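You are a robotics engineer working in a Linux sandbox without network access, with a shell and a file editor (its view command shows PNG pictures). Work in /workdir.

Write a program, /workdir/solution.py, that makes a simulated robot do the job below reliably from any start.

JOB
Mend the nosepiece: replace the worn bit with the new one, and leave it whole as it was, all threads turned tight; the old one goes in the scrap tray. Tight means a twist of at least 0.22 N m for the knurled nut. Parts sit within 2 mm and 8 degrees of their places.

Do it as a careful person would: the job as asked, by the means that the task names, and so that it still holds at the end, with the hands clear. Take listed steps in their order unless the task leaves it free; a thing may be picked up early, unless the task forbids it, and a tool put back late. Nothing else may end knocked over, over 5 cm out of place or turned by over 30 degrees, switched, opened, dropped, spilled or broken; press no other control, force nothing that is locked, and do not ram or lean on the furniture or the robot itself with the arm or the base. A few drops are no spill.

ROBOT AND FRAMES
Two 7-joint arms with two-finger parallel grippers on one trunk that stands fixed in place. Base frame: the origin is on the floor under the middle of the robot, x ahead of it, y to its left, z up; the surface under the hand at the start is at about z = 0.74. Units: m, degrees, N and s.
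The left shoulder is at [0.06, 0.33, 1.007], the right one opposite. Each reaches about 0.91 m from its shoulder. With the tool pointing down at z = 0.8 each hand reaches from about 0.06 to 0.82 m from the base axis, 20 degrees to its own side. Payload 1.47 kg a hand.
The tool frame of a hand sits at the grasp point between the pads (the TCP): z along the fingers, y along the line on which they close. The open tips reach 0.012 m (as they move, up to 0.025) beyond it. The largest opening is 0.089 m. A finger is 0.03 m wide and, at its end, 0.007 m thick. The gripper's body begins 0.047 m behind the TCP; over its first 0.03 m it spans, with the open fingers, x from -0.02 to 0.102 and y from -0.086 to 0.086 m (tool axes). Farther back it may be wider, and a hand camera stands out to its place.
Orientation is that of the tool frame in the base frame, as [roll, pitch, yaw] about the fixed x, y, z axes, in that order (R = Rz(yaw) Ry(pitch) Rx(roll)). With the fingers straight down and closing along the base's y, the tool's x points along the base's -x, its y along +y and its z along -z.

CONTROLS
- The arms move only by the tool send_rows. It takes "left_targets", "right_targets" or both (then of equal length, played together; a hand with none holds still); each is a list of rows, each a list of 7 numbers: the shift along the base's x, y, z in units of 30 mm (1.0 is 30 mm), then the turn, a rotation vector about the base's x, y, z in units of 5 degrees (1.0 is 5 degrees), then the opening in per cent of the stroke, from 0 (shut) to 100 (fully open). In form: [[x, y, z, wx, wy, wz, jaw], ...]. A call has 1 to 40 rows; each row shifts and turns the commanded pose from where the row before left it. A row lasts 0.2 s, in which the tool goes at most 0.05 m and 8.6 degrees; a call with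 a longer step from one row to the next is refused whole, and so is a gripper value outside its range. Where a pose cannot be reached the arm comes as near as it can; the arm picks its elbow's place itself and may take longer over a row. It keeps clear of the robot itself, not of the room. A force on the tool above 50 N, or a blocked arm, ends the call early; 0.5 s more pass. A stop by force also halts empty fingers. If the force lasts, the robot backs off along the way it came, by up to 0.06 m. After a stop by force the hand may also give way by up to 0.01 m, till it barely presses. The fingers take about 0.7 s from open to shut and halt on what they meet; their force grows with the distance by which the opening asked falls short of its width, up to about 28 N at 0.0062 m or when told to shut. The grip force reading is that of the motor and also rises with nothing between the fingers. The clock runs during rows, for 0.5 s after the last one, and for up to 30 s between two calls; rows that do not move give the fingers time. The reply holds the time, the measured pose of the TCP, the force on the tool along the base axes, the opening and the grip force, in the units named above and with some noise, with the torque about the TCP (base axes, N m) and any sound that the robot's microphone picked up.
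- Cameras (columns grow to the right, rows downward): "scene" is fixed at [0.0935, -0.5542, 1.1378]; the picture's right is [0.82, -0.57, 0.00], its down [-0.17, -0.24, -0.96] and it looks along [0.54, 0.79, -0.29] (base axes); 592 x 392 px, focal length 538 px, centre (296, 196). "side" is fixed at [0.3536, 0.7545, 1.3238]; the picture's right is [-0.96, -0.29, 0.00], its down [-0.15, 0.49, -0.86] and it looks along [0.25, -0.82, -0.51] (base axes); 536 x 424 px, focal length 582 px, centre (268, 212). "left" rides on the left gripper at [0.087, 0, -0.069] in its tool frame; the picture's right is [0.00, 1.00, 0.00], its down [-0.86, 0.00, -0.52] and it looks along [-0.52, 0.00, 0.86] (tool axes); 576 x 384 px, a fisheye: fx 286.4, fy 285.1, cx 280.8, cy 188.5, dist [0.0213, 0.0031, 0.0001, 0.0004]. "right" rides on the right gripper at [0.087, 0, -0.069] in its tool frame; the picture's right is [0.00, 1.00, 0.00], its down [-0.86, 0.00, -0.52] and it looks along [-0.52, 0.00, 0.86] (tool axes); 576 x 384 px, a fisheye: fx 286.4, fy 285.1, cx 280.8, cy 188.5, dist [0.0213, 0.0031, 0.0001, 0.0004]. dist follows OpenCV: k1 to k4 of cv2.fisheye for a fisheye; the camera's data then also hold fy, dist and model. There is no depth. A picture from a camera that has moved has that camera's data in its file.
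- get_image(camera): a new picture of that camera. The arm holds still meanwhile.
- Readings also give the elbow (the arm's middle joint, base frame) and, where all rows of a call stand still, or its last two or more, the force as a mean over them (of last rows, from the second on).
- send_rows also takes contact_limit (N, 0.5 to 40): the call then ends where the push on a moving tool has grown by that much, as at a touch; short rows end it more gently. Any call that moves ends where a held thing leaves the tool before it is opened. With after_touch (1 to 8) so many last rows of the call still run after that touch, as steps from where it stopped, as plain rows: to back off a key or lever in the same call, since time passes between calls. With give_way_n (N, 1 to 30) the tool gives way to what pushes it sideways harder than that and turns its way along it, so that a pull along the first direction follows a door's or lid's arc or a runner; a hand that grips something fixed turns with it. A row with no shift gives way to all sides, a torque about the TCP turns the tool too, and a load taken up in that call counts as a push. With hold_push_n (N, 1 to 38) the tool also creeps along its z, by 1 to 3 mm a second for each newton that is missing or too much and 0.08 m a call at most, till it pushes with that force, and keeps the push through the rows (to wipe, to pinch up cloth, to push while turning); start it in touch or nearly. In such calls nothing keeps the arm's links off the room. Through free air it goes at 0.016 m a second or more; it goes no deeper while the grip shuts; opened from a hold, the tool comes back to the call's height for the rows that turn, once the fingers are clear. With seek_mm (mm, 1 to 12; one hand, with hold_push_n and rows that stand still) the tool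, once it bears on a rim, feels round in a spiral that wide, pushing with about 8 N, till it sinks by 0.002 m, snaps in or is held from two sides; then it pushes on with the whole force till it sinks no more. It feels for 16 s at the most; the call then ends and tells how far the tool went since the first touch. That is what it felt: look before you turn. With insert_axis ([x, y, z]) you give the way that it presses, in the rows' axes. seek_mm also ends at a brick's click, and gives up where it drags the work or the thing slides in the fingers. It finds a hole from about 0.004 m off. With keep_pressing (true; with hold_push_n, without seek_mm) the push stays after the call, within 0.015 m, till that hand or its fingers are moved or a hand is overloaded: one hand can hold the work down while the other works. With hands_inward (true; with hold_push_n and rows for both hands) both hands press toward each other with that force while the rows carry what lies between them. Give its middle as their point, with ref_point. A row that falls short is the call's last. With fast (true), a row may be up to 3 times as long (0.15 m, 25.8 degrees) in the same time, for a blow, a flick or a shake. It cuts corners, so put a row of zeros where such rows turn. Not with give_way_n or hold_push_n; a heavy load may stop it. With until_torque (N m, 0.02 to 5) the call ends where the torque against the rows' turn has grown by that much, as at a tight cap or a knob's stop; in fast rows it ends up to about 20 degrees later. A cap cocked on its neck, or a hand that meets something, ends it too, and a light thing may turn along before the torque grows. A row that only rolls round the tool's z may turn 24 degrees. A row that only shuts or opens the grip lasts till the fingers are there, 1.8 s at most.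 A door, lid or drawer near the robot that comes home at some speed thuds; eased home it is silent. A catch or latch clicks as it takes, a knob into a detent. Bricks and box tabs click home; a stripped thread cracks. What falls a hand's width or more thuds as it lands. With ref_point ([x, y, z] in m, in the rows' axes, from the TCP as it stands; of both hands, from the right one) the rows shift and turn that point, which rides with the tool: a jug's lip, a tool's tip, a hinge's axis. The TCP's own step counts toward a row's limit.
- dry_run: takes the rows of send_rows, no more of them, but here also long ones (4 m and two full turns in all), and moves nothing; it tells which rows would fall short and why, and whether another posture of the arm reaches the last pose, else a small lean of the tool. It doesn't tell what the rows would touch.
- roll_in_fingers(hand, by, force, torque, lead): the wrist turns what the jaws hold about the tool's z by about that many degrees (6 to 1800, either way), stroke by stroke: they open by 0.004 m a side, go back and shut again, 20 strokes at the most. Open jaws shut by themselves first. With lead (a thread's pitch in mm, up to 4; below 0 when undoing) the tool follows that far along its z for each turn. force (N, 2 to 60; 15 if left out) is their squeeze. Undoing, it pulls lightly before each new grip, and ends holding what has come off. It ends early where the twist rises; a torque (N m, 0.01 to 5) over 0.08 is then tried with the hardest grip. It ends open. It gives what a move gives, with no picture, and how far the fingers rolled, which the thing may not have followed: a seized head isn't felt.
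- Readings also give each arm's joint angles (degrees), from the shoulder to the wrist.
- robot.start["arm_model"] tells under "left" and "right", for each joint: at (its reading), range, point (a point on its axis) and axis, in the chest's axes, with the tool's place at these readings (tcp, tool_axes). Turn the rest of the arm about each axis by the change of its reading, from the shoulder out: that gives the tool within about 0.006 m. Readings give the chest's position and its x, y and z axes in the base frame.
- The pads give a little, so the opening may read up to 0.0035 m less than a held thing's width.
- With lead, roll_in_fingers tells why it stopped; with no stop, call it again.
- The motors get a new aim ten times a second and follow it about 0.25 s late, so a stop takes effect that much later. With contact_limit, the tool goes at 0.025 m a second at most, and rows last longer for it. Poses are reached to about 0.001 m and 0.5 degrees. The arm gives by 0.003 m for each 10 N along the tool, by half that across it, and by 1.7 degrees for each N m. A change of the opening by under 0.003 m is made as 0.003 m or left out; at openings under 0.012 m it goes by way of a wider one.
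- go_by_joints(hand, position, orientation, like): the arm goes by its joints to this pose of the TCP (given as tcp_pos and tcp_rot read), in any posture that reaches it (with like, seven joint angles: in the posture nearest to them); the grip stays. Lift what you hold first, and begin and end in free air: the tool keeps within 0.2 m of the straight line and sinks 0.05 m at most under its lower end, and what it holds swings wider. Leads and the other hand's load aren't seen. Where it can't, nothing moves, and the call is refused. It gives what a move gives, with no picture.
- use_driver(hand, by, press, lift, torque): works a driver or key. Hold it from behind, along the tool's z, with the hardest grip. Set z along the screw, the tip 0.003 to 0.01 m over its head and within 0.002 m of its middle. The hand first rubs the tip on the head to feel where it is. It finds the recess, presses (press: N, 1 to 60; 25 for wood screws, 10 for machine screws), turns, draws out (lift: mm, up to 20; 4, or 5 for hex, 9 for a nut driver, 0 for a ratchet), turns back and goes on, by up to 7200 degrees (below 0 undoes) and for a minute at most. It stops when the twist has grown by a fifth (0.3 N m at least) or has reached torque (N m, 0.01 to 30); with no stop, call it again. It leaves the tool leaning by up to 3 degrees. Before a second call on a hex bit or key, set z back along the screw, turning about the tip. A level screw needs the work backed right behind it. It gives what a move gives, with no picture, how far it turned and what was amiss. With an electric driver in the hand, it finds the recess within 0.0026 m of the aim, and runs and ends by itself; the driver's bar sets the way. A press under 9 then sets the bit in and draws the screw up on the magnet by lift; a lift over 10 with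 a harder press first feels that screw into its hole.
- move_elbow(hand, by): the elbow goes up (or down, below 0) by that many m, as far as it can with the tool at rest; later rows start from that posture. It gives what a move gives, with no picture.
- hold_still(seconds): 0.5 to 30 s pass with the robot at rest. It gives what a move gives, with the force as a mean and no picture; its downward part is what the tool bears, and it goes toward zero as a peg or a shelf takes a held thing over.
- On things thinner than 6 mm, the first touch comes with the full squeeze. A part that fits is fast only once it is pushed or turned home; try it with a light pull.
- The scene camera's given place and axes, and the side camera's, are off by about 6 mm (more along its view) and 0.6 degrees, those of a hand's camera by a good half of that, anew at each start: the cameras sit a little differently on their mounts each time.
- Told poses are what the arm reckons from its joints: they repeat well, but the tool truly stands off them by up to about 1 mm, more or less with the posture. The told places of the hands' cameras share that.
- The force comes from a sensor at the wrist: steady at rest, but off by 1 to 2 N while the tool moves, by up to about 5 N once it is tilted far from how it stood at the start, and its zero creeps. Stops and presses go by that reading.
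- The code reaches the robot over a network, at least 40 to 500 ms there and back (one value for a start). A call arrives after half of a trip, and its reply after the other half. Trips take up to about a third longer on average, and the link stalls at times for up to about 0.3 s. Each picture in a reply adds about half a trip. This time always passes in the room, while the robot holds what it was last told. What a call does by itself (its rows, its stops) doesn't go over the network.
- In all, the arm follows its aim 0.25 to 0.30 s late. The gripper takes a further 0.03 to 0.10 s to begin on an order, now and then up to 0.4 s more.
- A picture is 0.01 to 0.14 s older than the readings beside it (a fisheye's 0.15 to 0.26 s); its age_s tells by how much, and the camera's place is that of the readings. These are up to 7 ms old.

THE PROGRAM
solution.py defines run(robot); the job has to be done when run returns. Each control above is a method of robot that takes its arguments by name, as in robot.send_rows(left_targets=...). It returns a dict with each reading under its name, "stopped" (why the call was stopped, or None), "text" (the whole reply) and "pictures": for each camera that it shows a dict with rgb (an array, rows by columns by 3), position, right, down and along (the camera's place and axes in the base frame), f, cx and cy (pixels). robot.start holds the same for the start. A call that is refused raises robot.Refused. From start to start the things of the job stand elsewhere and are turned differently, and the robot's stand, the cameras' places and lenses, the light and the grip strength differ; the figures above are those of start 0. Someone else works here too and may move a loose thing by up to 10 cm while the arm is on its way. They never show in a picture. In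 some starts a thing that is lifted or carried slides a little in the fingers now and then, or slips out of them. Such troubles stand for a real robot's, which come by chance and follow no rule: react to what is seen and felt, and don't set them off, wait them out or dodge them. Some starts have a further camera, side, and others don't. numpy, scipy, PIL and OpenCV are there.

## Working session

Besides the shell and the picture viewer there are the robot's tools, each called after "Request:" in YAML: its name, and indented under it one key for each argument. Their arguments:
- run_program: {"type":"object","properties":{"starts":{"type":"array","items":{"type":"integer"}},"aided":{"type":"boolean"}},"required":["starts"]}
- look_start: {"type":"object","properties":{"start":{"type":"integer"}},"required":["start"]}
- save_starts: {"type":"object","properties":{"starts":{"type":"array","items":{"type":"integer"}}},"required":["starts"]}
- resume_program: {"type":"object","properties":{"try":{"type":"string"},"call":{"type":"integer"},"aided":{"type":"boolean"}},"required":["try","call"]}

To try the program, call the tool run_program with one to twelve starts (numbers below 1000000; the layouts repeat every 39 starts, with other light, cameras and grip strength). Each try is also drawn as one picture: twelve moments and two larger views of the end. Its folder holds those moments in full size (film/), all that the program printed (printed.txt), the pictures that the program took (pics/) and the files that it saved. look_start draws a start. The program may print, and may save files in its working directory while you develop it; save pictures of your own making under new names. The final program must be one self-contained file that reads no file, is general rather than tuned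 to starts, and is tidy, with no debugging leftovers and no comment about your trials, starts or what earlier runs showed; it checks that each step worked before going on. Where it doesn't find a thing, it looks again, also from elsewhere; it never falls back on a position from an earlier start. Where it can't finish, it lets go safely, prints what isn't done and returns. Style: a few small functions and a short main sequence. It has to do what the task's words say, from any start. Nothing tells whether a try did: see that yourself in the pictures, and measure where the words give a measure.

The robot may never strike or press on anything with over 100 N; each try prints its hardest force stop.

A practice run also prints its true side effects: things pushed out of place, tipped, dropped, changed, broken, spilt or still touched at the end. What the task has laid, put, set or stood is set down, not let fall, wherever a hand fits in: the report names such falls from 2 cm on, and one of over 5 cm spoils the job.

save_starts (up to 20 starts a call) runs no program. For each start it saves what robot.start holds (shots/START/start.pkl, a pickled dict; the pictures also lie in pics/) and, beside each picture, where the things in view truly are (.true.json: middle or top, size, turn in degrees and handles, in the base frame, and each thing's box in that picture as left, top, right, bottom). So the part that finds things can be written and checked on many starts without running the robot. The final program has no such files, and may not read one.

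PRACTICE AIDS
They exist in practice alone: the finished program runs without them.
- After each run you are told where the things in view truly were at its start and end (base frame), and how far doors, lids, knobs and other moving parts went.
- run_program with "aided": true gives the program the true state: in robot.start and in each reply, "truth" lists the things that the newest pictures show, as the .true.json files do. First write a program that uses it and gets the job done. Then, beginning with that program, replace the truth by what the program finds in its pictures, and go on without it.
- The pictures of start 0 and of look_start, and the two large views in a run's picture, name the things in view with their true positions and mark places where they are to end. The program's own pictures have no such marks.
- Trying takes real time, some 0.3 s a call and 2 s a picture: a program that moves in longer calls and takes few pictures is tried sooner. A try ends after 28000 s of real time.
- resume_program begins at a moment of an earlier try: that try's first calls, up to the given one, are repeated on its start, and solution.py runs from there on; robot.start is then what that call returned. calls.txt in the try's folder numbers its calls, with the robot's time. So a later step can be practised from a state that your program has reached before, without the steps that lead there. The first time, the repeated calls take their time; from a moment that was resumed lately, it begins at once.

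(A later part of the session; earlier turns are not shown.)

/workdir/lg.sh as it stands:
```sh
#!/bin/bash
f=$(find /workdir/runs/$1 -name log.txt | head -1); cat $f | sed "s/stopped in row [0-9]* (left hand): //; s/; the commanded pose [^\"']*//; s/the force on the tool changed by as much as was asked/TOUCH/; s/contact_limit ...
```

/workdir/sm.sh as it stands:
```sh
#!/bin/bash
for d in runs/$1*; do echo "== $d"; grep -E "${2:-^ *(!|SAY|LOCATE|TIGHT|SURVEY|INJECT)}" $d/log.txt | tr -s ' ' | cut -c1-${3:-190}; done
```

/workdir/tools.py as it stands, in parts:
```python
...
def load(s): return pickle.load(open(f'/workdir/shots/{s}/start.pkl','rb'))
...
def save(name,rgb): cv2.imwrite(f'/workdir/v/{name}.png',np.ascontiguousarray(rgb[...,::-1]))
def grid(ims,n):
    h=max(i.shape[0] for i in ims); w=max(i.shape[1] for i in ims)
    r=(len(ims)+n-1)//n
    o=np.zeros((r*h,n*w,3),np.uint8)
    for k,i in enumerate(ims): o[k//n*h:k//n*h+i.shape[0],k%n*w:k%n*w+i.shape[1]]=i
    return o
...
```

```bash
cd /workdir && ./sm.sh '032_start1' '^ *(!|SAY|LOCATE|TIGHT|INJECT|> (bring|tip|close_on [a-z ]*\[0.[0-5]|put_on)|< close_on F)' 200 | cut -c1-180 | head -150
```

```text
== runs/032_start1
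INJECT jaw head 4 7 [-0.13 0.21 0.884]
 ! set_down Slipped('the jaw head slipped')
SAY Trying again: the jaw head slipped.
INJECT knurled nut 2 8 [-0.13 0.07 0.921]
 ! set_down Slipped('the knurled nut slipped')
SAY Trying again: the knurled nut slipped.
INJECT return spring 2 9 [-0. 0. 0.89]
SAY Trying again: the return spring slipped.
INJECT worn bit 9 10 [-0.091 -0.153 0.959]
 ! find_tray Slipped('the worn bit slipped')
SAY Trying again: the worn bit slipped.
LOCATE worn bit 0.04 m 0.18 [ 0.5404 -0.1721 0.7488] [17. 90. 0.] err [0.4 0.9 0.8] worn bit [0.54, -0.173, 0.748] y-83.0 t93 @379.7 0.5s
LOCATE worn bit 0.2 m 0.45 [ 0.6453 -0.0555 0.7469] [180. 90. 0.] err [105.3 117.5 -1.1] worn bit [0.54, -0.173, 0.748] y-83.0 t93 @379.7 0.6s
LOCATE worn bit 0.04 m 0.42 [ 0.6315 -0.0576 0.7476] [180. 90. 0.] err [ 91.5 115.4 -0.4] worn bit [0.54, -0.173, 0.748] y-83.0 t93 @390.7 0.6s
 > bring_into_the_open worn bit
 < close_on False 
LOCATE worn bit 0.04 m 0.42 [ 0.6368 -0.0575 0.7484] [179. 90. 0.] err [ 96.8 115.5 0.4] worn bit [0.54, -0.173, 0.748] y-83.0 t93 @436.1 0.6s
 > bring_into_the_open worn bit
 ! close_on OutOfReach('the arm does not reach its pose')
 ! bring_into_the_open OutOfReach('the arm does not reach its pose')
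SAY Trying again: the arm does not reach its pose.
LOCATE worn bit 0.04 m 0.44 [ 0.6386 -0.0573 0.7476] [180. 90. 0.] err [ 98.6 115.7 -0.4] worn bit [0.54, -0.173, 0.748] y-83.0 t93 @480.9 0.5s
 > bring_into_the_open worn bit
 ! close_on OutOfReach('the arm does not reach its pose')
 ! bring_into_the_open OutOfReach('the arm does not reach its pose')
SAY Trying again: the arm does not reach its pose.
LOCATE worn bit 0.04 m 0.44 [ 0.637 -0.0574 0.7484] [179. 90. 0.] err [ 97. 115.6 0.4] worn bit [0.54, -0.173, 0.748] y-83.0 t93 @524.9 0.5s
 > bring_into_the_open worn bit
 ! close_on OutOfReach('the arm does not reach its pose')
 ! bring_into_the_open OutOfReach('the arm does not reach its pose')
SAY Trying again: the arm does not reach its pose.
LOCATE worn bit 0.04 m 0.44 [ 0.635 -0.0575 0.7484] [180. 88. 0.] err [ 95. 115.5 0.4] worn bit [0.54, -0.173, 0.748] y-83.0 t93 @567.7 0.5s
 > bring_into_the_open worn bit
 < close_on False 
LOCATE worn bit 0.04 m 0.42 [ 0.6273 -0.0575 0.7476] [180. 90. 0.] err [ 87.3 115.5 -0.4] worn bit [0.54, -0.173, 0.748] y-83.0 t93 @628.7 0.6s
 > bring_into_the_open worn bit
 < close_on False 
LOCATE worn bit 0.04 m 0.38 [ 0.632 -0.0573 0.7484] [180. 90. 0.] err [ 92. 115.7 0.4] worn bit [0.54, -0.173, 0.748] y-83.0 t93 @679.5 0.5s
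 > bring_into_the_open worn bit
 < close_on False 
LOCATE worn bit 0.04 m 0.42 [ 0.6389 -0.0572 0.7484] [179. 88. 0.] err [ 98.9 115.8 0.4] worn bit [0.54, -0.173, 0.748] y-83.0 t93 @729.2 0.6s
 > bring_into_the_open worn bit
 ! close_on OutOfReach('the arm does not reach its pose')
 ! bring_into_the_open OutOfReach('the arm does not reach its pose')
SAY Trying again: the arm does not reach its pose.
LOCATE worn bit 0.04 m 0.43 [ 0.6365 -0.0573 0.7476] [180. 87. 0.] err [ 96.5 115.7 -0.4] worn bit [0.54, -0.173, 0.748] y-83.0 t93 @771.8 0.6s
 > bring_into_the_open worn bit
 ! close_on OutOfReach('the arm does not reach its pose')
 ! bring_into_the_open OutOfReach('the arm does not reach its pose')
SAY Trying again: the arm does not reach its pose.
 ! scrap_worn_bit Trouble('the worn bit could not be put in its place')
SAY Stopped: the worn bit could not be put in its place. Not done: lay the worn bit in the scrap tray; put on the new bit; put on the return spring; put on the guide tube; put on t
== runs/032_start10
INJECT jaw head 1 13 [-0.01 0.016 0.96 ]
 ! free_spot Slipped('the jaw head slipped')
SAY Trying again: the jaw head slipped.
INJECT guide tube 1 10 [-0.014 0.014 0.959]
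 ! free_spot Slipped('the guide tube slipped')
SAY Trying again: the guide tube slipped.
INJECT worn bit 2 5 [-0.095 -0.19 0.923]
 ! set_down Slipped('the worn bit slipped')
SAY Trying again: the worn bit slipped.
LOCATE worn bit 0.04 m 0.47 [0.5961 0.0068 0.7492] [478. 92. 0.] err [-0.9 0.8 1.2] worn bit [0.597, 0.006, 0.748] y28.0 t93 @372.0 0.7s
 > put_on new bit
LOCATE new bit 0.04 m 0.49 [0.7202 0.085 0.7862] [0. 0. 0.] err [ 0.2 -1. -2.8] new bit [0.72, 0.086, 0.789] y-68.0 t0 @392.4 0.4s
 > put_on return spring
LOCATE return spring 0.04 m 0.78 [0.5527 0.2032 0.7502] [0. 0. 0.] err [-0.3 -0.8 -0.8] return spring [0.553, 0.204, 0.751] y-89.0 t0 @460.6 0.2s
 > close_on return spring [0.5527 0.2032 0.7767] [ 0. 0. -0.] 0.012
INJECT return spring 4 7 [-0.056 -0.001 0.959]
SAY Trying again: the return spring slipped.
LOCATE return spring 0.04 None err None return spring [0.661, 0.029, 0.746] y88.0 t90 @512.7 0.1s
LOCATE return spring 0.2 m 0.77 [0.6623 0.0254 0.7437] [183. 98. 0.] err [ 1.3 -3.6 -2.3] return spring [0.661, 0.029, 0.746] y88.0 t90 @512.7 0.2s
LOCATE return spring 0.04 m 0.74 [0.66 0.0279 0.7482] [-179. 105. 0.] err [-1. -1.1 2.2] return spring [0.661, 0.029, 0.746] y88.0 t90 @524.8 0.4s
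 < close_on False 
LOCATE return spring 0.04 m 0.75 [0.6605 0.028 0.7474] [358. 82. 0.] err [-0.5 -1. 1.4] return spring [0.661, 0.029, 0.746] y88.0 t90 @548.5 0.4s
 > tip_over
LOCATE return spring 0.04 m 0.83 [0.4323 0.1709 0.751 ] [0. 0. 0.] err [ 0.3 -0.1 -0. ] return spring [0.432, 0.171, 0.751] y4.0 t180 @611.0 0.3s
 > close_on return spring [0.4323 0.1709 0.7767] [ 0. 0. -0.] 0.012
 > put_on guide tube
LOCATE guide tube 0.04 None err None guide tube [0.537, 0.334, 0.751] y172.0 t95 @675.9 0.1s
LOCATE guide tube 0.2 m 0.68 [0.5367 0.3325 0.7532] [97. 93. 0.] err [-0.3 -1.5 2.2] guide tube [0.537, 0.334, 0.751] y172.0 t95 @675.9 0.5s
LOCATE guide tube 0.04 m 0.73 [0.5375 0.3329 0.7532] [99. 96. 0.] err [ 0.5 -1.1 2.2] guide tube [0.537, 0.334, 0.751] y172.0 t95 @689.5 0.5s
 > close_on guide tube [0.5365 0.3388 0.7652] [278.8443 0. 0. ] 0.0187
 > tip_over
LOCATE guide tube 0.04 m 0.80 [0.4321 0.1764 0.7677] [0. 0. 0.] err [ 0.1 -0.6 0.7] guide tube [0.432, 0.177, 0.767] y65.0 t0 @758.3 0.4s
 > close_on guide tube [0.4321 0.1764 0.7832] [ 0. 0. -0.] 0.0187
 > put_on knurled nut
LOCATE knurled nut 0.04 m 0.88 [0.5537 0.2729 0.7516] [0. 0. 0.] err [ 0.7 -1.1 2.6] knurled nut [0.553, 0.274, 0.749] y-89.0 t0 @826.6 0.3s
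 > close_on knurled nut [0.5537 0.2729 0.7692] [ 0. 0. -0.] 0.036
SAY The nut is tightened with 0.36 N m.
TIGHT knurled nut [0.683, 0.205, 0.814] y-101.0 t0 @982.6
 > put_on jaw head
LOCATE jaw head 0.04 None err None jaw head [0.548, 0.446, 0.749] y-158.0 t90 @995.5 0.1s
LOCATE jaw head 0.2 m 0.70 [0.5454 0.4569 0.7517] [ 68. 100. -100.] err [ 8.2 16.3 2.4] jaw head [0.548, 0.446, 0.749] y-158.0 t90 @995.5 0.4s
LOCATE jaw head 0.04 m 0.77 [0.5522 0.4561 0.7521] [291. 93. -70.] err [ 0.3 -0.8 -0.1] jaw head [0.548, 0.446, 0.749] y-158.0 t90 @1009.7 0.5s
 > close_on jaw head [0.5467 0.4494 0.7652] [111. 0. 0.] 0.038
 > tip_over
INJECT jaw head 11 15 [-0.219 0.051 0.961]
 ! free_spot Slipped('the jaw head slipped')
 ! tip_over Slipped('the jaw head slipped')
 ! fetch Slipped('the jaw head slipped')
SAY Trying again: the jaw head slipped.
LOCATE jaw head 0.04 None err None jaw head [0.327, 0.226, 0.749] y-130.0 t90 @1067.7 0.0s
LOCATE jaw head 0.2 m 0.74 [0.3244 0.2376 0.7517] [319. 93. -70.] err [-0.7 0.1 -0.5] jaw head [0.327, 0.226, 0.749] y-130.0 t90 @1067.7 0.4s
LOCATE jaw head 0.04 m 0.77 [0.3252 0.2367 0.7532] [320. 93. -66.] err [ 0.4 -0.5 0.4] jaw head [0.327, 0.226, 0.749] y-130.0 t90 @1079.4 0.4s
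 > close_on jaw head [0.3239 0.2284 0.7652] [140.2581 0. 0. ] 0.038
 > tip_over
LOCATE jaw head 0.04 m 0.66 [0.4389 0.1749 0.7547] [185. 0. 0.] err [-0. -0.8 2.7] jaw head [0.431, 0.175, 0.761] y95.0 t0 @1142.4 0.3s
 > close_on jaw head [0.4389 0.1749 0.7692] [184.5714 0. -0. ] 0.022
SAY The nosepiece is mended and the worn bit lies in the scrap tray.
== runs/032_start11
INJECT knurled nut 3 12 [ 0.001 -0. 0.876]
SAY Trying again: the knurled nut slipped.
LOCATE worn bit 0.04 m 0.56 [ 0.542 -0.042 0.7481] [120. 94. 0.] err [1. 1. 0.1] worn bit [0.541, -0.043, 0.748] y30.0 t93 @374.8 0.6s
 > put_on new bit
LOCATE new bit 0.04 None err None new bit [0.676, 0.002, 0.789] y-72.0 t0 @391.2 0.1s
LOCATE new bit 0.2 m 0.61 [0.6764 0.0033 0.7896] [0. 0. 0.] err [0.4 1.3 0.6] new bit [0.676, 0.002, 0.789] y-72.0 t0 @391.2 0.4s
LOCATE new bit 0.04 m 0.66 [0.6764 0.0037 0.7877] [0. 0. 0.] err [ 0.4 1.7 -1.3] new bit [0.676, 0.002, 0.789] y-72.0 t0 @399.7 0.4s
INJECT new bit 6 14 [ 0.038 -0.15 0.882]
 ! fetch_new_bit Slipped('the new bit slipped')
SAY Trying again: the new bit slipped.
LOCATE new bit 0.04 m 0.65 [0.6765 0.003 0.7881] [0. 0. 0.] err [ 0.5 1. -0.9] new bit [0.676, 0.002, 0.789] y-73.0 t0 @443.0 0.4s
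 > put_on return spring
LOCATE return spring 0.04 m 0.87 [0.5038 0.1566 0.7513] [0. 0. 0.] err [0.8 0.6 0.3] return spring [0.503, 0.156, 0.751] y155.0 t0 @497.4 0.2s
 > close_on return spring [0.5038 0.1566 0.7756] [ 0. 0. -0.] 0.012
INJECT return spring 8 16 [-0.13 0.001 0.88 ]
 ! fetch Slipped('the return spring slipped')
SAY Trying again: the return spring slipped.
LOCATE return spring 0.04 m 0.77 [0.4995 0.1733 0.7456] [103. 88. 0.] err [ 0.5 1.3 -0.4] return spring [0.499, 0.172, 0.746] y-164.0 t90 @540.5 0.3s
 > close_on return spring [0.4981 0.1791 0.7641] [283.3667 0. 0. ] 0.012
 > tip_over
INJECT return spring 7 9 [-0.25 -0.02 0.889]
 ! tip_over Slipped('the return spring slipped')
 ! fetch Slipped('the return spring slipped')
SAY Trying again: the return spring slipped.
LOCATE return spring 0.04 m 0.86 [0.3825 0.1266 0.7513] [0. 0. 0.] err [-0.5 0.6 0.3] return spring [0.383, 0.126, 0.751] y-33.0 t0 @597.0 0.2s
 > close_on return spring [0.3825 0.1266 0.7756] [ 0. 0. -0.] 0.012
 > put_on guide tube
LOCATE guide tube 0.04 m 0.78 [0.5027 0.2966 0.7673] [0. 0. 0.] err [-0.3 0.6 0.3] guide tube [0.503, 0.296, 0.767] y-87.0 t0 @654.2 0.4s
 > close_on guide tube [0.5027 0.2966 0.7821] [ 0. 0. -0.] 0.0187
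INJECT guide tube 6 10 [-0.052 0.056 0.958]
SAY Trying again: the guide tube slipped.
LOCATE guide tube 0.04 None err None guide tube [0.536, 0.183, 0.751] y-69.0 t95 @698.9 0.1s
LOCATE guide tube 0.2 m 0.71 [0.535 0.1839 0.7506] [258. 96. 0.] err [-1. 0.9 -0.4] guide tube [0.536, 0.183, 0.751] y-69.0 t95 @698.9 1.0s
LOCATE guide tube 0.04 m 0.71 [0.536 0.1834 0.7521] [257. 100. 0.] err [0. 0.4 1.1] guide tube [0.536, 0.183, 0.751] y-69.0 t95 @707.8 0.5s
 > bring_into_the_open guide tube
 > close_on guide tube [0.5283 0.1856 0.7641] [-15.7745 0. 0. ] None
INJECT guide tube 2 6 [-0.113 0.066 0.959]
 ! free_spot Slipped('the guide tube slipped')
```

```bash
cd /workdir && ./sm.sh '032_start6' '^ *(!|SAY|LOCATE|TIGHT|INJECT|> (bring|tip|close_on guide|put_on)|< close_on F)' 200 | cut -c1-180 | head -60; ./sm.sh '032_start7' '^ *(!|SAY|LOCATE|TIGHT|INJECT|> (bring|tip|close_on guide|put_on)|< close_on F)' 200 | cut -c1-180 | head -70; cat ov.py
```

```text
== runs/032_start6
INJECT jaw head 6 7 [-0.13 0.211 0.847]
 ! set_down Slipped('the jaw head slipped')
SAY Trying again: the jaw head slipped.
 > close_on guide tube [0.6337 0.1547 0.8516] [0. 0. 0.] 0.0187
LOCATE worn bit 0.04 m 0.59 [ 0.5434 -0.0436 0.748 ] [479. 94. 0.] err [0.4 0.4 0. ] worn bit [0.543, -0.044, 0.748] y29.0 t93 @343.5 0.6s
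 > put_on new bit
LOCATE new bit 0.04 m 0.60 [0.6467 0.0401 0.7873] [0. 0. 0.] err [ 0.7 -0.9 -1.7] new bit [0.646, 0.041, 0.789] y-80.0 t0 @361.3 0.5s
 > put_on return spring
LOCATE return spring 0.04 m 0.85 [0.5031 0.154 0.7513] [0. 0. 0.] err [ 1.1 -0. 0.3] return spring [0.502, 0.154, 0.751] y-90.0 t0 @419.6 0.3s
 > put_on guide tube
LOCATE guide tube 0.04 m 0.79 [0.5043 0.294 0.7692] [0. 0. 0.] err [ 0.3 -0. 2.2] guide tube [0.504, 0.294, 0.767] y-90.0 t0 @475.1 0.4s
 > close_on guide tube [0.5043 0.294 0.7828] [ 0. 0. -0.] 0.0187
INJECT guide tube 5 16 [-0.13 0.139 0.855]
 ! fetch Slipped('the guide tube slipped')
SAY Trying again: the guide tube slipped.
LOCATE guide tube 0.04 m 0.79 [0.505 0.2934 0.7684] [0. 0. 0.] err [-0. -0.6 1.4] guide tube [0.505, 0.294, 0.767] y-91.0 t0 @519.4 0.4s
 > close_on guide tube [0.505 0.2934 0.7828] [ 0. 0. -0.] 0.0187
INJECT guide tube 2 16 [-0.129 0.139 0.827]
 ! fetch Slipped('the guide tube slipped')
SAY Trying again: the guide tube slipped.
LOCATE guide tube 0.04 m 0.75 [0.5432 0.2977 0.7558] [ 3. 92. 0.] err [ 0.2 -0.3 2.8] guide tube [0.543, 0.298, 0.753] y-87.0 t87 @563.3 0.6s
 > close_on guide tube [0.5492 0.298 0.7648] [183.2417 0. 0. ] 0.0187
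 < close_on False 
LOCATE guide tube 0.04 m 0.77 [0.5431 0.2975 0.7565] [ 5. 80. 0.] err [0.1 0.5 3.5] guide tube [0.543, 0.297, 0.753] y-87.0 t88 @587.2 0.6s
 > close_on guide tube [0.549 0.298 0.7648] [184.9297 0. 0. ] 0.0187
 < close_on False 
LOCATE guide tube 0.04 m 0.76 [0.5428 0.2969 0.7562] [ 4. 80. 0.] err [-0.2 -0.1 3.2] guide tube [0.543, 0.297, 0.753] y-87.0 t88 @613.9 0.6s
 > close_on guide tube [0.5487 0.2973 0.7648] [183.9791 0. 0. ] 0.0187
 < close_on False 
LOCATE guide tube 0.04 m 0.76 [0.5428 0.2974 0.7562] [ 4. 83. 0.] err [-1.2 0.4 3.2] guide tube [0.544, 0.297, 0.753] y-87.0 t88 @641.2 0.6s
 > close_on guide tube [0.5487 0.2978 0.7648] [183.8649 0. 0. ] 0.0187
 < close_on False 
LOCATE guide tube 0.04 m 0.77 [0.5431 0.2973 0.7558] [ 3. 87. 0.] err [-0.9 0.3 2.8] guide tube [0.544, 0.297, 0.753] y-87.0 t88 @668.1 0.6s
 > close_on guide tube [0.5491 0.2976 0.7648] [183.0943 0. 0. ] 0.0187
 < close_on False 
LOCATE guide tube 0.04 m 0.77 [0.5429 0.2972 0.7565] [ 4. 80. 0.] err [-1.1 0.2 3.5] guide tube [0.544, 0.297, 0.753] y-87.0 t88 @694.8 0.6s
 > close_on guide tube [0.5488 0.2977 0.7648] [184.3799 0. 0. ] 0.0187
 < close_on False 
LOCATE guide tube 0.04 m 0.76 [0.5431 0.2974 0.7558] [ 4. 88. 0.] err [-0.9 0.4 2.8] guide tube [0.544, 0.297, 0.753] y-87.0 t88 @721.8 0.6s
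 > close_on guide tube [0.5491 0.2978 0.7648] [183.8515 0. 0. ] 0.0187
 < close_on False 
LOCATE guide tube 0.04 m 0.77 [0.5427 0.2972 0.7562] [ 4. 80. 0.] err [-1.3 0.2 3.2] guide tube [0.544, 0.297, 0.753] y-87.0 t88 @748.5 0.6s
 > close_on guide tube [0.5486 0.2976 0.7648] [183.5993 0. 0. ] 0.0187
 < close_on False 
LOCATE guide tube 0.04 m 0.77 [0.543 0.2974 0.7558] [ 4. 82. 0.] err [-1. 0.4 2.8] guide tube [0.544, 0.297, 0.753] y-87.0 t88 @775.3 0.6s
 > close_on guide tube [0.5489 0.2978 0.7648] [183.8456 0. 0. ] 0.0187
 < close_on False 
LOCATE guide tube 0.04 m 0.77 [0.5434 0.2974 0.7565] [ 4. 86. 0.] err [-0.6 0.4 3.5] guide tube [0.544, 0.297, 0.753] y-87.0 t88 @802.1 0.6s
 > close_on guide tube [0.5493 0.2978 0.7648] [183.6103 0. 0. ] 0.0187
 < close_on False 
 ! fetch Trouble('the guide tube could not be picked up')
 ! put_on Trouble('the guide tube could not be picked up')
SAY Stopped: the guide tube could not be picked up. Not done: put on the guide tube; put on the knurled nut; tighten the nut; put on the jaw head.
== runs/032_start7
INJECT jaw head 4 13 [-0.04 0.065 0.959]
 ! free_spot Slipped('the jaw head slipped')
SAY Trying again: the jaw head slipped.
INJECT knurled nut 1 12 [-0. -0.001 0.857]
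SAY Trying again: the knurled nut slipped.
INJECT knurled nut 1 8 [-0.016 0.009 0.959]
 ! free_spot Slipped('the knurled nut slipped')
SAY Trying again: the knurled nut slipped.
 > close_on guide tube [0.6329 0.1049 0.8507] [0. 0. 0.] 0.0187
INJECT guide tube 1 10 [-0.013 0.014 0.959]
 ! free_spot Slipped('the guide tube slipped')
SAY Trying again: the guide tube slipped.
INJECT return spring 6 8 [-0.144 -0. 0.844]
 ! set_down Slipped('the return spring slipped')
SAY Trying again: the return spring slipped.
INJECT worn bit 5 9 [-0.012 -0. 0.92 ]
SAY Trying again: the worn bit slipped.
LOCATE worn bit 0.04 m 0.41 [ 0.5328 -0.0839 0.7458] [118. 94. 0.] err [-5.2 9.1 -2.2] worn bit [0.538, -0.093, 0.748] y30.0 t93 @422.8 0.6s
 > put_on new bit
LOCATE new bit 0.04 None err None new bit [0.658, -0.058, 0.789] y-93.0 t0 @439.4 0.1s
LOCATE new bit 0.2 m 0.63 [ 0.6576 -0.0582 0.7873] [0. 0. 0.] err [-0.4 -0.2 -1.7] new bit [0.658, -0.058, 0.789] y-93.0 t0 @439.4 0.4s
LOCATE new bit 0.04 m 0.63 [ 0.657 -0.0582 0.7858] [0. 0. 0.] err [-1. -0.2 -3.2] new bit [0.658, -0.058, 0.789] y-93.0 t0 @449.5 0.5s
 > put_on return spring
LOCATE return spring 0.04 m 0.84 [0.4889 0.1047 0.7506] [0. 0. 0.] err [-0.1 -0.3 -0.4] return spring [0.489, 0.105, 0.751] y174.0 t0 @503.4 0.3s
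INJECT return spring 1 8 [-0.126 -0. 0.959]
SAY Trying again: the return spring slipped.
LOCATE return spring 0.04 None err None return spring [0.495, 0.109, 0.746] y72.0 t90 @548.3 0.1s
LOCATE return spring 0.2 m 0.75 [0.4949 0.1086 0.7456] [162. 93. 0.] err [-0.1 -0.4 -0.4] return spring [0.495, 0.109, 0.746] y72.0 t90 @548.3 0.3s
LOCATE return spring 0.04 m 0.74 [0.495 0.1084 0.7456] [164. 84. 0.] err [ 0. -0.6 -0.4] return spring [0.495, 0.109, 0.746] y72.0 t90 @556.7 0.4s
 > tip_over
LOCATE return spring 0.04 m 0.85 [0.3806 0.0735 0.7502] [0. 0. 0.] err [-0.4 0.5 -0.8] return spring [0.381, 0.073, 0.751] y-112.0 t0 @606.4 0.2s
 > put_on guide tube
LOCATE guide tube 0.04 m 0.46 [0.5463 0.1323 0.7636] [0. 0. 0.] err [ 9.3 -98.7 12.6] guide tube [0.537, 0.231, 0.751] y-146.0 t95 @664.4 0.5s
LOCATE guide tube 0.04 m 0.46 [0.5449 0.1308 0.7644] [0. 0. 0.] err [ 7.9 -100.2 13.4] guide tube [0.537, 0.231, 0.751] y-146.0 t95 @672.7 0.4s
LOCATE guide tube 0.2 m 0.75 [0.5363 0.232 0.7521] [308. 99. 0.] err [-0.7 1. 1.1] guide tube [0.537, 0.231, 0.751] y-146.0 t95 @672.7 0.5s
LOCATE guide tube 0.04 m 0.76 [0.5371 0.2314 0.7532] [306. 94. 0.] err [0.1 0.4 2.2] guide tube [0.537, 0.231, 0.751] y-146.0 t95 @681.8 0.6s
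 > close_on guide tube [0.5405 0.2265 0.7641] [125.6671 0. 0. ] 0.0187
 < close_on False 
LOCATE guide tube 0.04 m 0.77 [0.5367 0.2315 0.7521] [307. 96. 0.] err [-0.3 0.5 1.1] guide tube [0.537, 0.231, 0.751] y-146.0 t95 @706.6 0.6s
 > close_on guide tube [0.5403 0.2267 0.7641] [127.1724 0. 0. ] 0.0187
 < close_on False 
LOCATE guide tube 0.04 m 0.76 [0.537 0.2315 0.7521] [306. 99. 0.] err [0. 0.5 1.1] guide tube [0.537, 0.231, 0.751] y-146.0 t95 @731.5 0.6s
 > close_on guide tube [0.5405 0.2267 0.7641] [125.6289 0. 0. ] 0.0187
 < close_on False 
LOCATE guide tube 0.04 m 0.76 [0.5369 0.2314 0.7532] [306. 99. 0.] err [-0.1 0.4 2.2] guide tube [0.537, 0.231, 0.751] y-146.0 t95 @756.6 0.6s
 > close_on guide tube [0.5403 0.2266 0.7641] [126.0544 0. 0. ] 0.0187
 < close_on False 
LOCATE guide tube 0.04 m 0.77 [0.5369 0.2315 0.7525] [306. 94. 0.] err [-0.1 0.5 1.5] guide tube [0.537, 0.231, 0.751] y-146.0 t95 @781.6 0.6s
 > close_on guide tube [0.5404 0.2266 0.7641] [126.1027 0. 0. ] 0.0187
 < close_on False 
LOCATE guide tube 0.04 m 0.76 [0.5366 0.2312 0.7521] [308. 93. 0.] err [-0.4 0.2 1.1] guide tube [0.537, 0.231, 0.751] y-146.0 t95 @806.5 0.6s
 > close_on guide tube [0.5403 0.2265 0.7641] [128.1687 0. 0. ] 0.0187
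 < close_on False 
LOCATE guide tube 0.04 m 0.76 [0.5366 0.2314 0.7525] [308. 94. 0.] err [-0.4 0.4 1.5] guide tube [0.537, 0.231, 0.751] y-146.0 t95 @831.5 0.6s
 > close_on guide tube [0.5403 0.2267 0.7641] [127.8572 0. 0. ] 0.0187
 < close_on False 
LOCATE guide tube 0.04 m 0.77 [0.537 0.2313 0.7521] [308. 96. 0.] err [0. 0.3 1.1] guide tube [0.537, 0.231, 0.751] y-146.0 t95 @856.7 0.6s
 > close_on guide tube [0.5407 0.2266 0.7641] [127.9432 0. 0. ] 0.0187
 < close_on False 
LOCATE guide tube 0.04 m 0.76 [0.537 0.2313 0.7529] [306. 98. 0.] err [0. 0.3 1.9] guide tube [0.537, 0.231, 0.751] y-146.0 t95 @881.9 0.6s
 > close_on guide tube [0.5405 0.2265 0.7641] [125.5199 0. 0. ] 0.0187
 < close_on False 
LOCATE guide tube 0.04 m 0.76 [0.5372 0.231 0.7521] [308. 96. 0.] err [ 0.2 -0. 1.1] guide tube [0.537, 0.231, 0.751] y-146.0 t95 @907.0 0.6s
 > close_on guide tube [0.5409 0.2263 0.7641] [127.975 0. 0. ] 0.0187
 < close_on False 
 ! fetch Trouble('the guide tube could not be picked up')
 ! put_on Trouble('the guide tube could not be picked up')
SAY Stopped: the guide tube could not be picked up. Not done: put on the guide tube; put on the knurled nut; tighten the nut; put on the jaw head.
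import numpy as np, cv2
def overlay(M, view, pose, half=45, k=4, material=None):
    px=view.pixels(pose.place(M.outline(pose.part))); c=np.round(view.pixels(pose.middle)).astype(int)
    T=np.float32([[k,0,(half-c[0])*k+(k-1)/2],[0,k,(half-c[1])*k+(k-1)/2]])
    a=cv2.warpAffine(np.clip(view.rgb/view.bench_colour*[160,150,125],0,255).astype(np.uint8),T,(2*half*k,)*2,flags=cv2.INTER_CUBIC)
    b=cv2.warpAffine(np.uint8(view.map_of(material or pose.part.material)*255),T,(2*half*k,)*2); b=np.dstack([b]*3)
    for p in px:
        h=cv2.convexHull(np.round(p*k+T[:,2]).astype(np.int32))
        for im in (a,b): cv2.polylines(im,[h],True,(255,0,255),1)
    return np.vstack([a,b])
```

```bash
cd /workdir && cat > t12.py <<'E'
import pickle, sys, numpy as np, cv2
from tools import save, grid
out=[]
for a in sys.argv[1:]:
    run,name,i=a.split(',')[:3]
    f=[f for f in pickle.load(open(f'runs/{run}/finds.pkl','rb')) if f['part']==name][int(i)]
    out+= [p['rgb'][:260,40:-40] for p in f['pics']]
save('ov',grid(out,3))
E
python3 t12.py "032_start0,worn bit,3" "032_start1,worn bit,0" "032_start6,guide tube,3" "032_start7,guide tube,3"
```

```text
(no output)
```

View /workdir/v/ov.png

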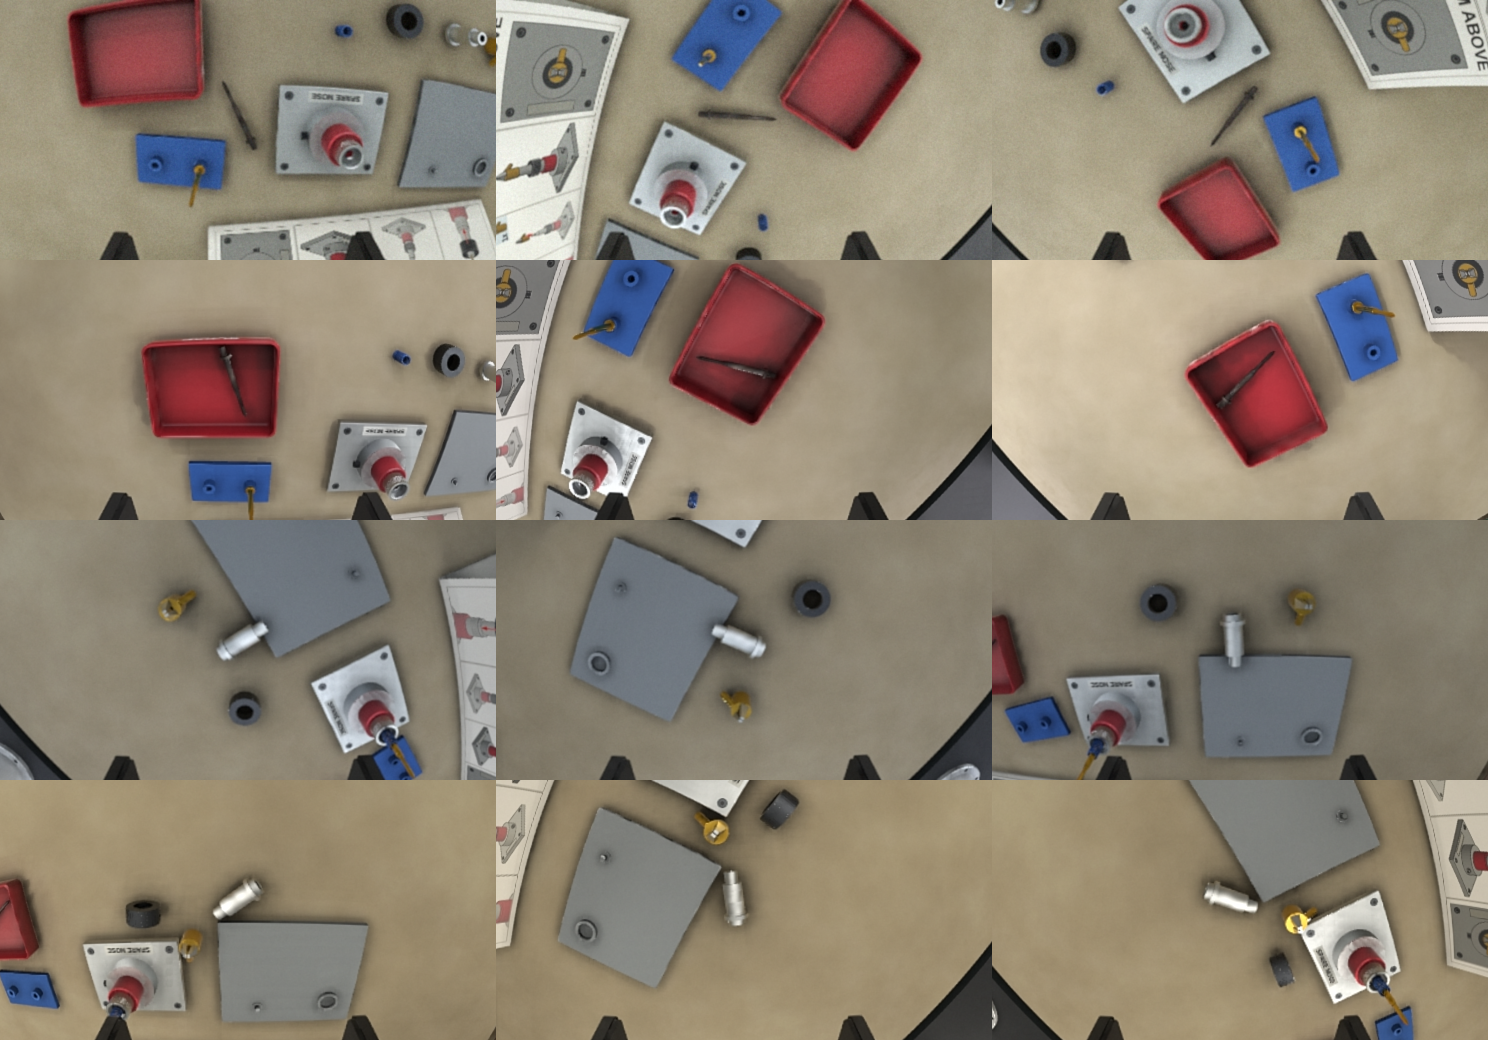

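```bash
cd /workdir && ./lg.sh 032_start6 | grep -A10 'close_on guide tube \[0.549' | head -24 | cut -c1-170;  ./lg.sh 032_start7 | grep -A10 'close_on guide tube \[0.540' | head -24 | cut -c1-170; ./lg.sh 032_start1 | grep -B3 -A10 'bring_into' | sed -n 1,40p | cut -c1-250
```

```text
     > close_on guide tube [0.5492 0.298 0.7648] [183.2417 0. 0. ] 0.0187
       #291 566.5 8r [0.5501, 0.2978, 0.9598] [183.3 -0. 0.1] F [-0.3, -0.5, -0.6] Tz 0.0 op 0.0344 0.0 J 1 4 2 
       #292 567.5 1r [0.5498, 0.2977, 0.9598] [183.4 -0. 0.1] F [-0.5, -0.4, -0.4] Tz 0.0 op 0.0344 0.0 J 1 4 2 
       #293 569.1 4r [0.5495, 0.2982, 0.8598] [183.4 -0.1 0.1] F [-0.3, -0.6, -0.2] Tz 0.0 op 0.0344 0.0 J 1 11 1 
       #294 574.6 27r cl=3 [0.5493, 0.2977, 0.7729] [183.4 -0. 0.1] F [-0.9, 0.0, 0.9] Tz -0.01 op 0.0344 0.0 J 2 21 1 ["TOUCH's line, as far along as the tool go"]
     < close_on False 
     > find guide tube
       #295 577.3 10r [0.5484, 0.2984, 0.9598] [183.4 -0. 0.1] F [-0.5, -0.2, -0.9] Tz 0.0 op 0.0349 0.0 J 1 4 1 
       #296 579.7 8r [0.5434, 0.2982, 0.9603] [239.7 0. 0. ] F [-0.3, -0.4, -0.2] Tz 0.0 op 0.0888 0.0 J 3 3 0 
       #297 580.6 1r [0.5435, 0.2983, 0.9605] [239.8 0. -0. ] F [-0.6, -0.2, -0.1] Tz 0.0 op 0.0888 0.1 J 3 3 0 
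       #299 582.9 6r [0.5434, 0.2977, 0.9603] [119.6 0.1 0. ] F [-0.2, -0.3, -0.2] Tz -0.01 op 0.0888 0.0 J 0 3 3 
--
     > close_on guide tube [0.549 0.298 0.7648] [184.9297 0. 0. ] 0.0187
       #305 593.6 24r [0.5483, 0.2984, 0.9593] [185.1 -0.1 -0.3] F [-0.3, -0.5, -0.3] Tz 0.0 op 0.0349 0.1 J 2 4 0 
       #306 594.6 1r [0.5482, 0.2982, 0.9594] [184.9 -0.1 -0.3] F [-0.5, -0.4, -0.4] Tz 0.0 op 0.0349 0.0 J 2 4 0 
       #307 596.1 4r [0.5484, 0.298, 0.8598] [184.9 -0.1 0.1] F [-0.4, -0.5, -0.4] Tz 0.0 op 0.0349 0.1 J -3 11 7 
       #308 601.6 27r cl=3 [0.5485, 0.2989, 0.773] [184.9 -0. 0.1] F [-0.6, -0.3, -0.4] Tz 0.0 op 0.0349 0.0 J -2 21 6 ["TOUCH's line, as far along as the tool go"]
     < close_on False 
     > find guide tube
       #309 604.3 10r [0.5477, 0.2981, 0.9599] [184.9 -0. 0.1] F [-0.3, 0.0, -0.6] Tz 0.0 op 0.0349 0.1 J -3 4 7 
       #310 606.5 7r [0.5431, 0.297, 0.9603] [240.1 0. 0. ] F [-0.2, -0.4, -0.6] Tz -0.02 op 0.0888 0.1 J -1 3 5 
       #311 607.5 1r [0.5433, 0.2972, 0.9602] [240. -0. -0.1] F [-0.2, -0.5, -0.5] Tz -0.02 op 0.0888 0.0 J -1 3 5 
       #313 609.8 6r [0.5431, 0.2973, 0.9602] [120. 0.2 0.1] F [-0.3, -0.5, -0.4] Tz 0.0 op 0.0888 0.1 J -3 3 7 
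--
     > close_on guide tube [0.5405 0.2265 0.7641] [125.6671 0. 0. ] 0.0187
       #372 686.2 15r [0.5405, 0.226, 0.9593] [125.3 -0.1 0.1] F [-0.2, -0.1, -0.5] Tz -0.01 op 0.0347 0.1 J 17 4 -5 
       #373 687.0 1r [0.5405, 0.226, 0.9593] [125.4 -0.1 0.1] F [-0.2, 0.2, -0.4] Tz -0.01 op 0.0347 0.1 J 17 4 -5 
       #374 688.5 4r [0.5404, 0.2265, 0.859] [125.5 -0.1 0.1] F [-0.2, 0.1, 0.0] Tz -0.01 op 0.0347 0.1 J 22 12 -10 
       #375 693.8 27r cl=3 [0.5404, 0.2263, 0.7724] [125.4 0. 0.1] F [0.0, 0.2, 0.5] Tz 0.0 op 0.0347 0.4 J 20 22 -8 ["TOUCH's line, as far along as the tool go"]
     < close_on False 
     > find guide tube
       #376 696.5 10r [0.5402, 0.2266, 0.9601] [125.4 0.1 0.1] F [-0.1, -0.4, -0.2] Tz 0.0 op 0.0347 0.1 J 20 4 -8 
       #377 700.1 15r [0.5372, 0.2306, 0.9593] [240.4 0.3 0.2] F [-0.2, -0.1, -0.2] Tz -0.01 op 0.0888 0.1 J 22 3 -11 
       #378 700.9 1r [0.5373, 0.2308, 0.9592] [240.2 0.3 0.2] F [-0.3, 0.1, -0.4] Tz 0.0 op 0.0888 0.0 J 22 3 -11 
       #380 702.9 6r [0.5373, 0.2306, 0.9592] [119.7 0.1 -0.3] F [-0.5, 0.0, -0.4] Tz 0.0 op 0.0888 0.1 J 17 3 -6 
--
     > close_on guide tube [0.5403 0.2267 0.7641] [127.1724 0. 0. ] 0.0187
       #386 711.1 16r [0.5407, 0.2256, 0.9597] [127.6 -0.2 -0.1] F [-0.1, -0.1, -0.6] Tz -0.01 op 0.0347 0.0 J 16 4 -4 
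       #387 712.0 1r [0.5406, 0.2256, 0.9597] [127.4 -0.2 -0.1] F [-0.1, -0.2, -0.5] Tz -0.01 op 0.0347 0.0 J 16 4 -4 
       #388 713.4 4r [0.5408, 0.2265, 0.8594] [127.4 -0.2 -0.2] F [-0.2, 0.1, -0.1] Tz 0.0 op 0.0347 0.0 J 21 12 -9 
       #389 718.8 27r cl=3 [0.5413, 0.2264, 0.7726] [127.4 -0.2 -0.1] F [-0.3, 0.0, 0.9] Tz -0.01 op 0.0347 0.1 J 20 22 -8 ["TOUCH's line, as far along as the tool go"]
     < close_on False 
     > find guide tube
       #390 721.4 10r [0.5406, 0.2263, 0.9593] [127.4 -0.2 -0.1] F [-0.2, 0.1, -0.5] Tz -0.01 op 0.0347 0.1 J 20 4 -8 
       #391 725.1 15r [0.5357, 0.231, 0.9596] [240.4 -0.1 -0.2] F [-0.1, -0.1, -0.5] Tz -0.01 op 0.0883 0.2 J 22 3 -11 
       #392 725.9 1r [0.5357, 0.2309, 0.9596] [240.2 -0.1 -0.2] F [-0.2, -0.1, -0.4] Tz -0.01 op 0.0883 0.0 J 22 3 -11 
       #394 727.9 6r [0.5367, 0.2309, 0.9592] [119.8 0.2 0. ] F [-0.1, -0.1, -0.3] Tz 0.0 op 0.0883 0.0 J 18 3 -6 
--
     #207 393.7 6r [0.5325, -0.1639, 0.9577] [30.3 -0. 0. ] F [0.0, 0.8, 0.4] Tz 0.0 op 0.0887 0.1 J 46 51 0 
     #208 394.7 1r [0.5331, -0.1639, 0.9582] [30.2 0.1 -0.1] F [-0.1, 0.7, 0.6] Tz 0.01 op 0.0887 0.1 J 46 50 0 
   < find_tray [ 0.5431 -0.1943] scrap tray [0.543, -0.195, 0.754] y-90.0 t0 @394.7
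   > bring_into_the_open worn bit
     > close_on worn bit [ 0.6313 -0.0656 0.7644] [88.5597 0. 0. ] None
       #210 397.6 8r [0.6304, -0.0647, 0.9593] [88.5 0. 0. ] F [0.0, 0.7, 0.5] Tz 0.01 op 0.0655 0.0 J 36 61 -7 
       #211 398.7 1r [0.6304, -0.0651, 0.9588] [88.4 0.1 -0. ] F [0.0, 0.8, 0.6] Tz 0.0 op 0.0655 0.1 J 36 61 -7 
       #212 407.5 40r cl=3 [0.6314, -0.0655, 0.7991] [88.4 0.1 -0. ] F [0.0, 0.9, 0.5] Tz 0.0 op 0.0655 0.1 J 37 57 -4 
       #213 410.1 12r cl=3 [0.6323, -0.0657, 0.7695] [88.4 0. 0. ] F [0.2, 1.1, 1.4] Tz 0.01 op 0.0655 0.5 J 37 60 -4 ["TOUCH's line, as far along as the tool go"]
       #214 411.1 1r [0.632, -0.0655, 0.7759] [88.4 0.1 -0. ] F [0.1, 0.9, 0.4] Tz 0.0 op 0.0655 0.1 J 37 59 -4 
       #215 412.5 1r [0.6317, -0.0657, 0.776] [88.4 0.1 -0. ] F [0.0, 0.8, 0.5] Tz 0.01 op 0.0 23.1 J 37 59 -4 
       #216 413.6 1r [0.6317, -0.0657, 0.776] [88.4 0.1 -0. ] F [0.1, 0.9, 0.5] Tz 0.01 op 0.016 0.1 J 37 59 -4 
     < close_on False 
   > feel_top worn bit
--
     #231 443.4 28r [0.5419, -0.1951, 0.9594] [29.9 4.6 -5. ] F [-0.2, 1.3, 0.4] Tz -0.01 op 0.0887 0.1 J 42 51 12 
     #232 444.4 1r [0.542, -0.1952, 0.9597] [29.9 4.6 -5. ] F [0.2, 1.1, 0.6] Tz -0.01 op 0.0887 0.0 J 42 51 12 
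   < find_tray [ 0.5431 -0.1943] scrap tray [0.543, -0.195, 0.754] y-90.0 t0 @444.4
   > bring_into_the_open worn bit
     > close_on worn bit [ 0.6373 -0.0655 0.7648] [93.3834 0. 0. ] None
       #234 447.5 9r [0.6237, -0.0797, 0.9587] [86.1 0.6 -0.3] F [-0.1, 1.0, 0.5] Tz 0.0 op 0.0661 0.1 J 35 63 4 ['left hand out of reach, approached as far as the arm can: row 9 (row 9: the arm is stretched; short by 0.018 m and 7.0 degrees)']
       #235 448.5 1r [0.626, -0.0749, 0.959] [88.2 0.3 -0.6] F [-0.1, 0.7, 0.3] Tz 0.0 op 0.0661 0.1 J 34 62 4 ['left hand out of reach, approached as far as the arm can: row 1 (row 1: the arm is stretched; short by 0.015 m and 5.0 degrees)']
       #236 449.5 1r [0.6273, -0.0726, 0.9585] [89.2 0.2 -0.5] F [-0.2, 1.0, 0.9] Tz 0.0 op 0.0661 0.0 J 34 63 4 ['left hand out of reach, approached as far as the arm can: row 1 (row 1: the arm is stretched; short by 0.012 m and 4.0 degrees)']
       #237 452.3 joints [0.5193, 0.1, 1.0192] [0.1 0.1 0. ] F [0.1, 0.9, 0.7] Tz 0.0 op 0.0661 0.0 J 23 6 3 
[23.4, 6.9, 3.5, 100.2, -0.5, 72.9, -153.0]
       #238 455.8 12r [0.6333, -0.06, 0.9619] [90.1 0.1 -0.2] F [-0.1, 1.1, 1.0] Tz 0.01 op 0.0661 0.0 J 34 62 -3 ['left hand out of reach, approached as far as the arm can: row 12 (row 12: the arm is stretched; short by 0.007 m and 3.0 degrees)']
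       #239 456.7 1r [0.6332, -0.0599, 0.9605] [90.7 0. -0.1] F [-0.1, 1.1, 0.7] Tz 0.0 op 0.0661 0.0 J 34 63 -3 ['left hand out of reach, approached as far as the arm can: row 1 (row 1: the arm is stretched; short by 0.007 m and 3.0 degrees)']
       #240 458.5 1r [0.6339, -0.0617, 0.9593] [91.7 0.2 -0.2] F [-0.2, 1.0, 0.7] Tz 0.0 op 0.0661 0.1 J 34 63 -3 ['left hand out of reach, approached as far as the arm can: row 1 (row 1: the arm is stretched; short by 0.006 m and 2.0 degrees)']
       ! close_on OutOfReach('the arm does not reach its pose')
     ! bring_into_the_open OutOfReach('the arm does not reach its pose')
SAY Trying again: the arm does not reach its pose.
   #241 462.2 joints [0.5197, 0.0998, 1.0194] [ 0.2 0.2 -0.1] F [0.0, 0.9, 0.7] Tz 0.01 op 0.0661 0.1 J 24 6 2 
[24.0, 6.8, 2.8, 100.1, -0.3, 72.8, -153.0]
   > feel_top worn bit
     #242 464.1 6r [0.6338, 0.0053, 0.9598] [ 0. -0.2 -0. ] F [-0.1, 0.7, 0.7] Tz 0.01 op 0.0 16.8 J 27 41 4 
     #243 465.1 1r [0.6337, 0.0058, 0.9594] [ 0.1 -0.1 -0. ] F [-0.2, 1.0, 0.9] Tz 0.01 op 0.0 17.3 J 27 41 4 
     #244 470.3 22r cl=2.5 [0.6336, 0.0055, 0.8941] [ 0.1 -0.1 -0. ] F [0.0, 0.8, 0.8] Tz 0.01 op 0.0 17.5 J 26 42 4 
   < feel_top None 
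   > find worn bit
     #245 471.9 4r [0.6334, 0.0054, 0.9587] [ 0. -0.1 -0. ] F [0.0, 1.0, 0.5] Tz 0.01 op 0.0 16.7 J 26 41 5 
```

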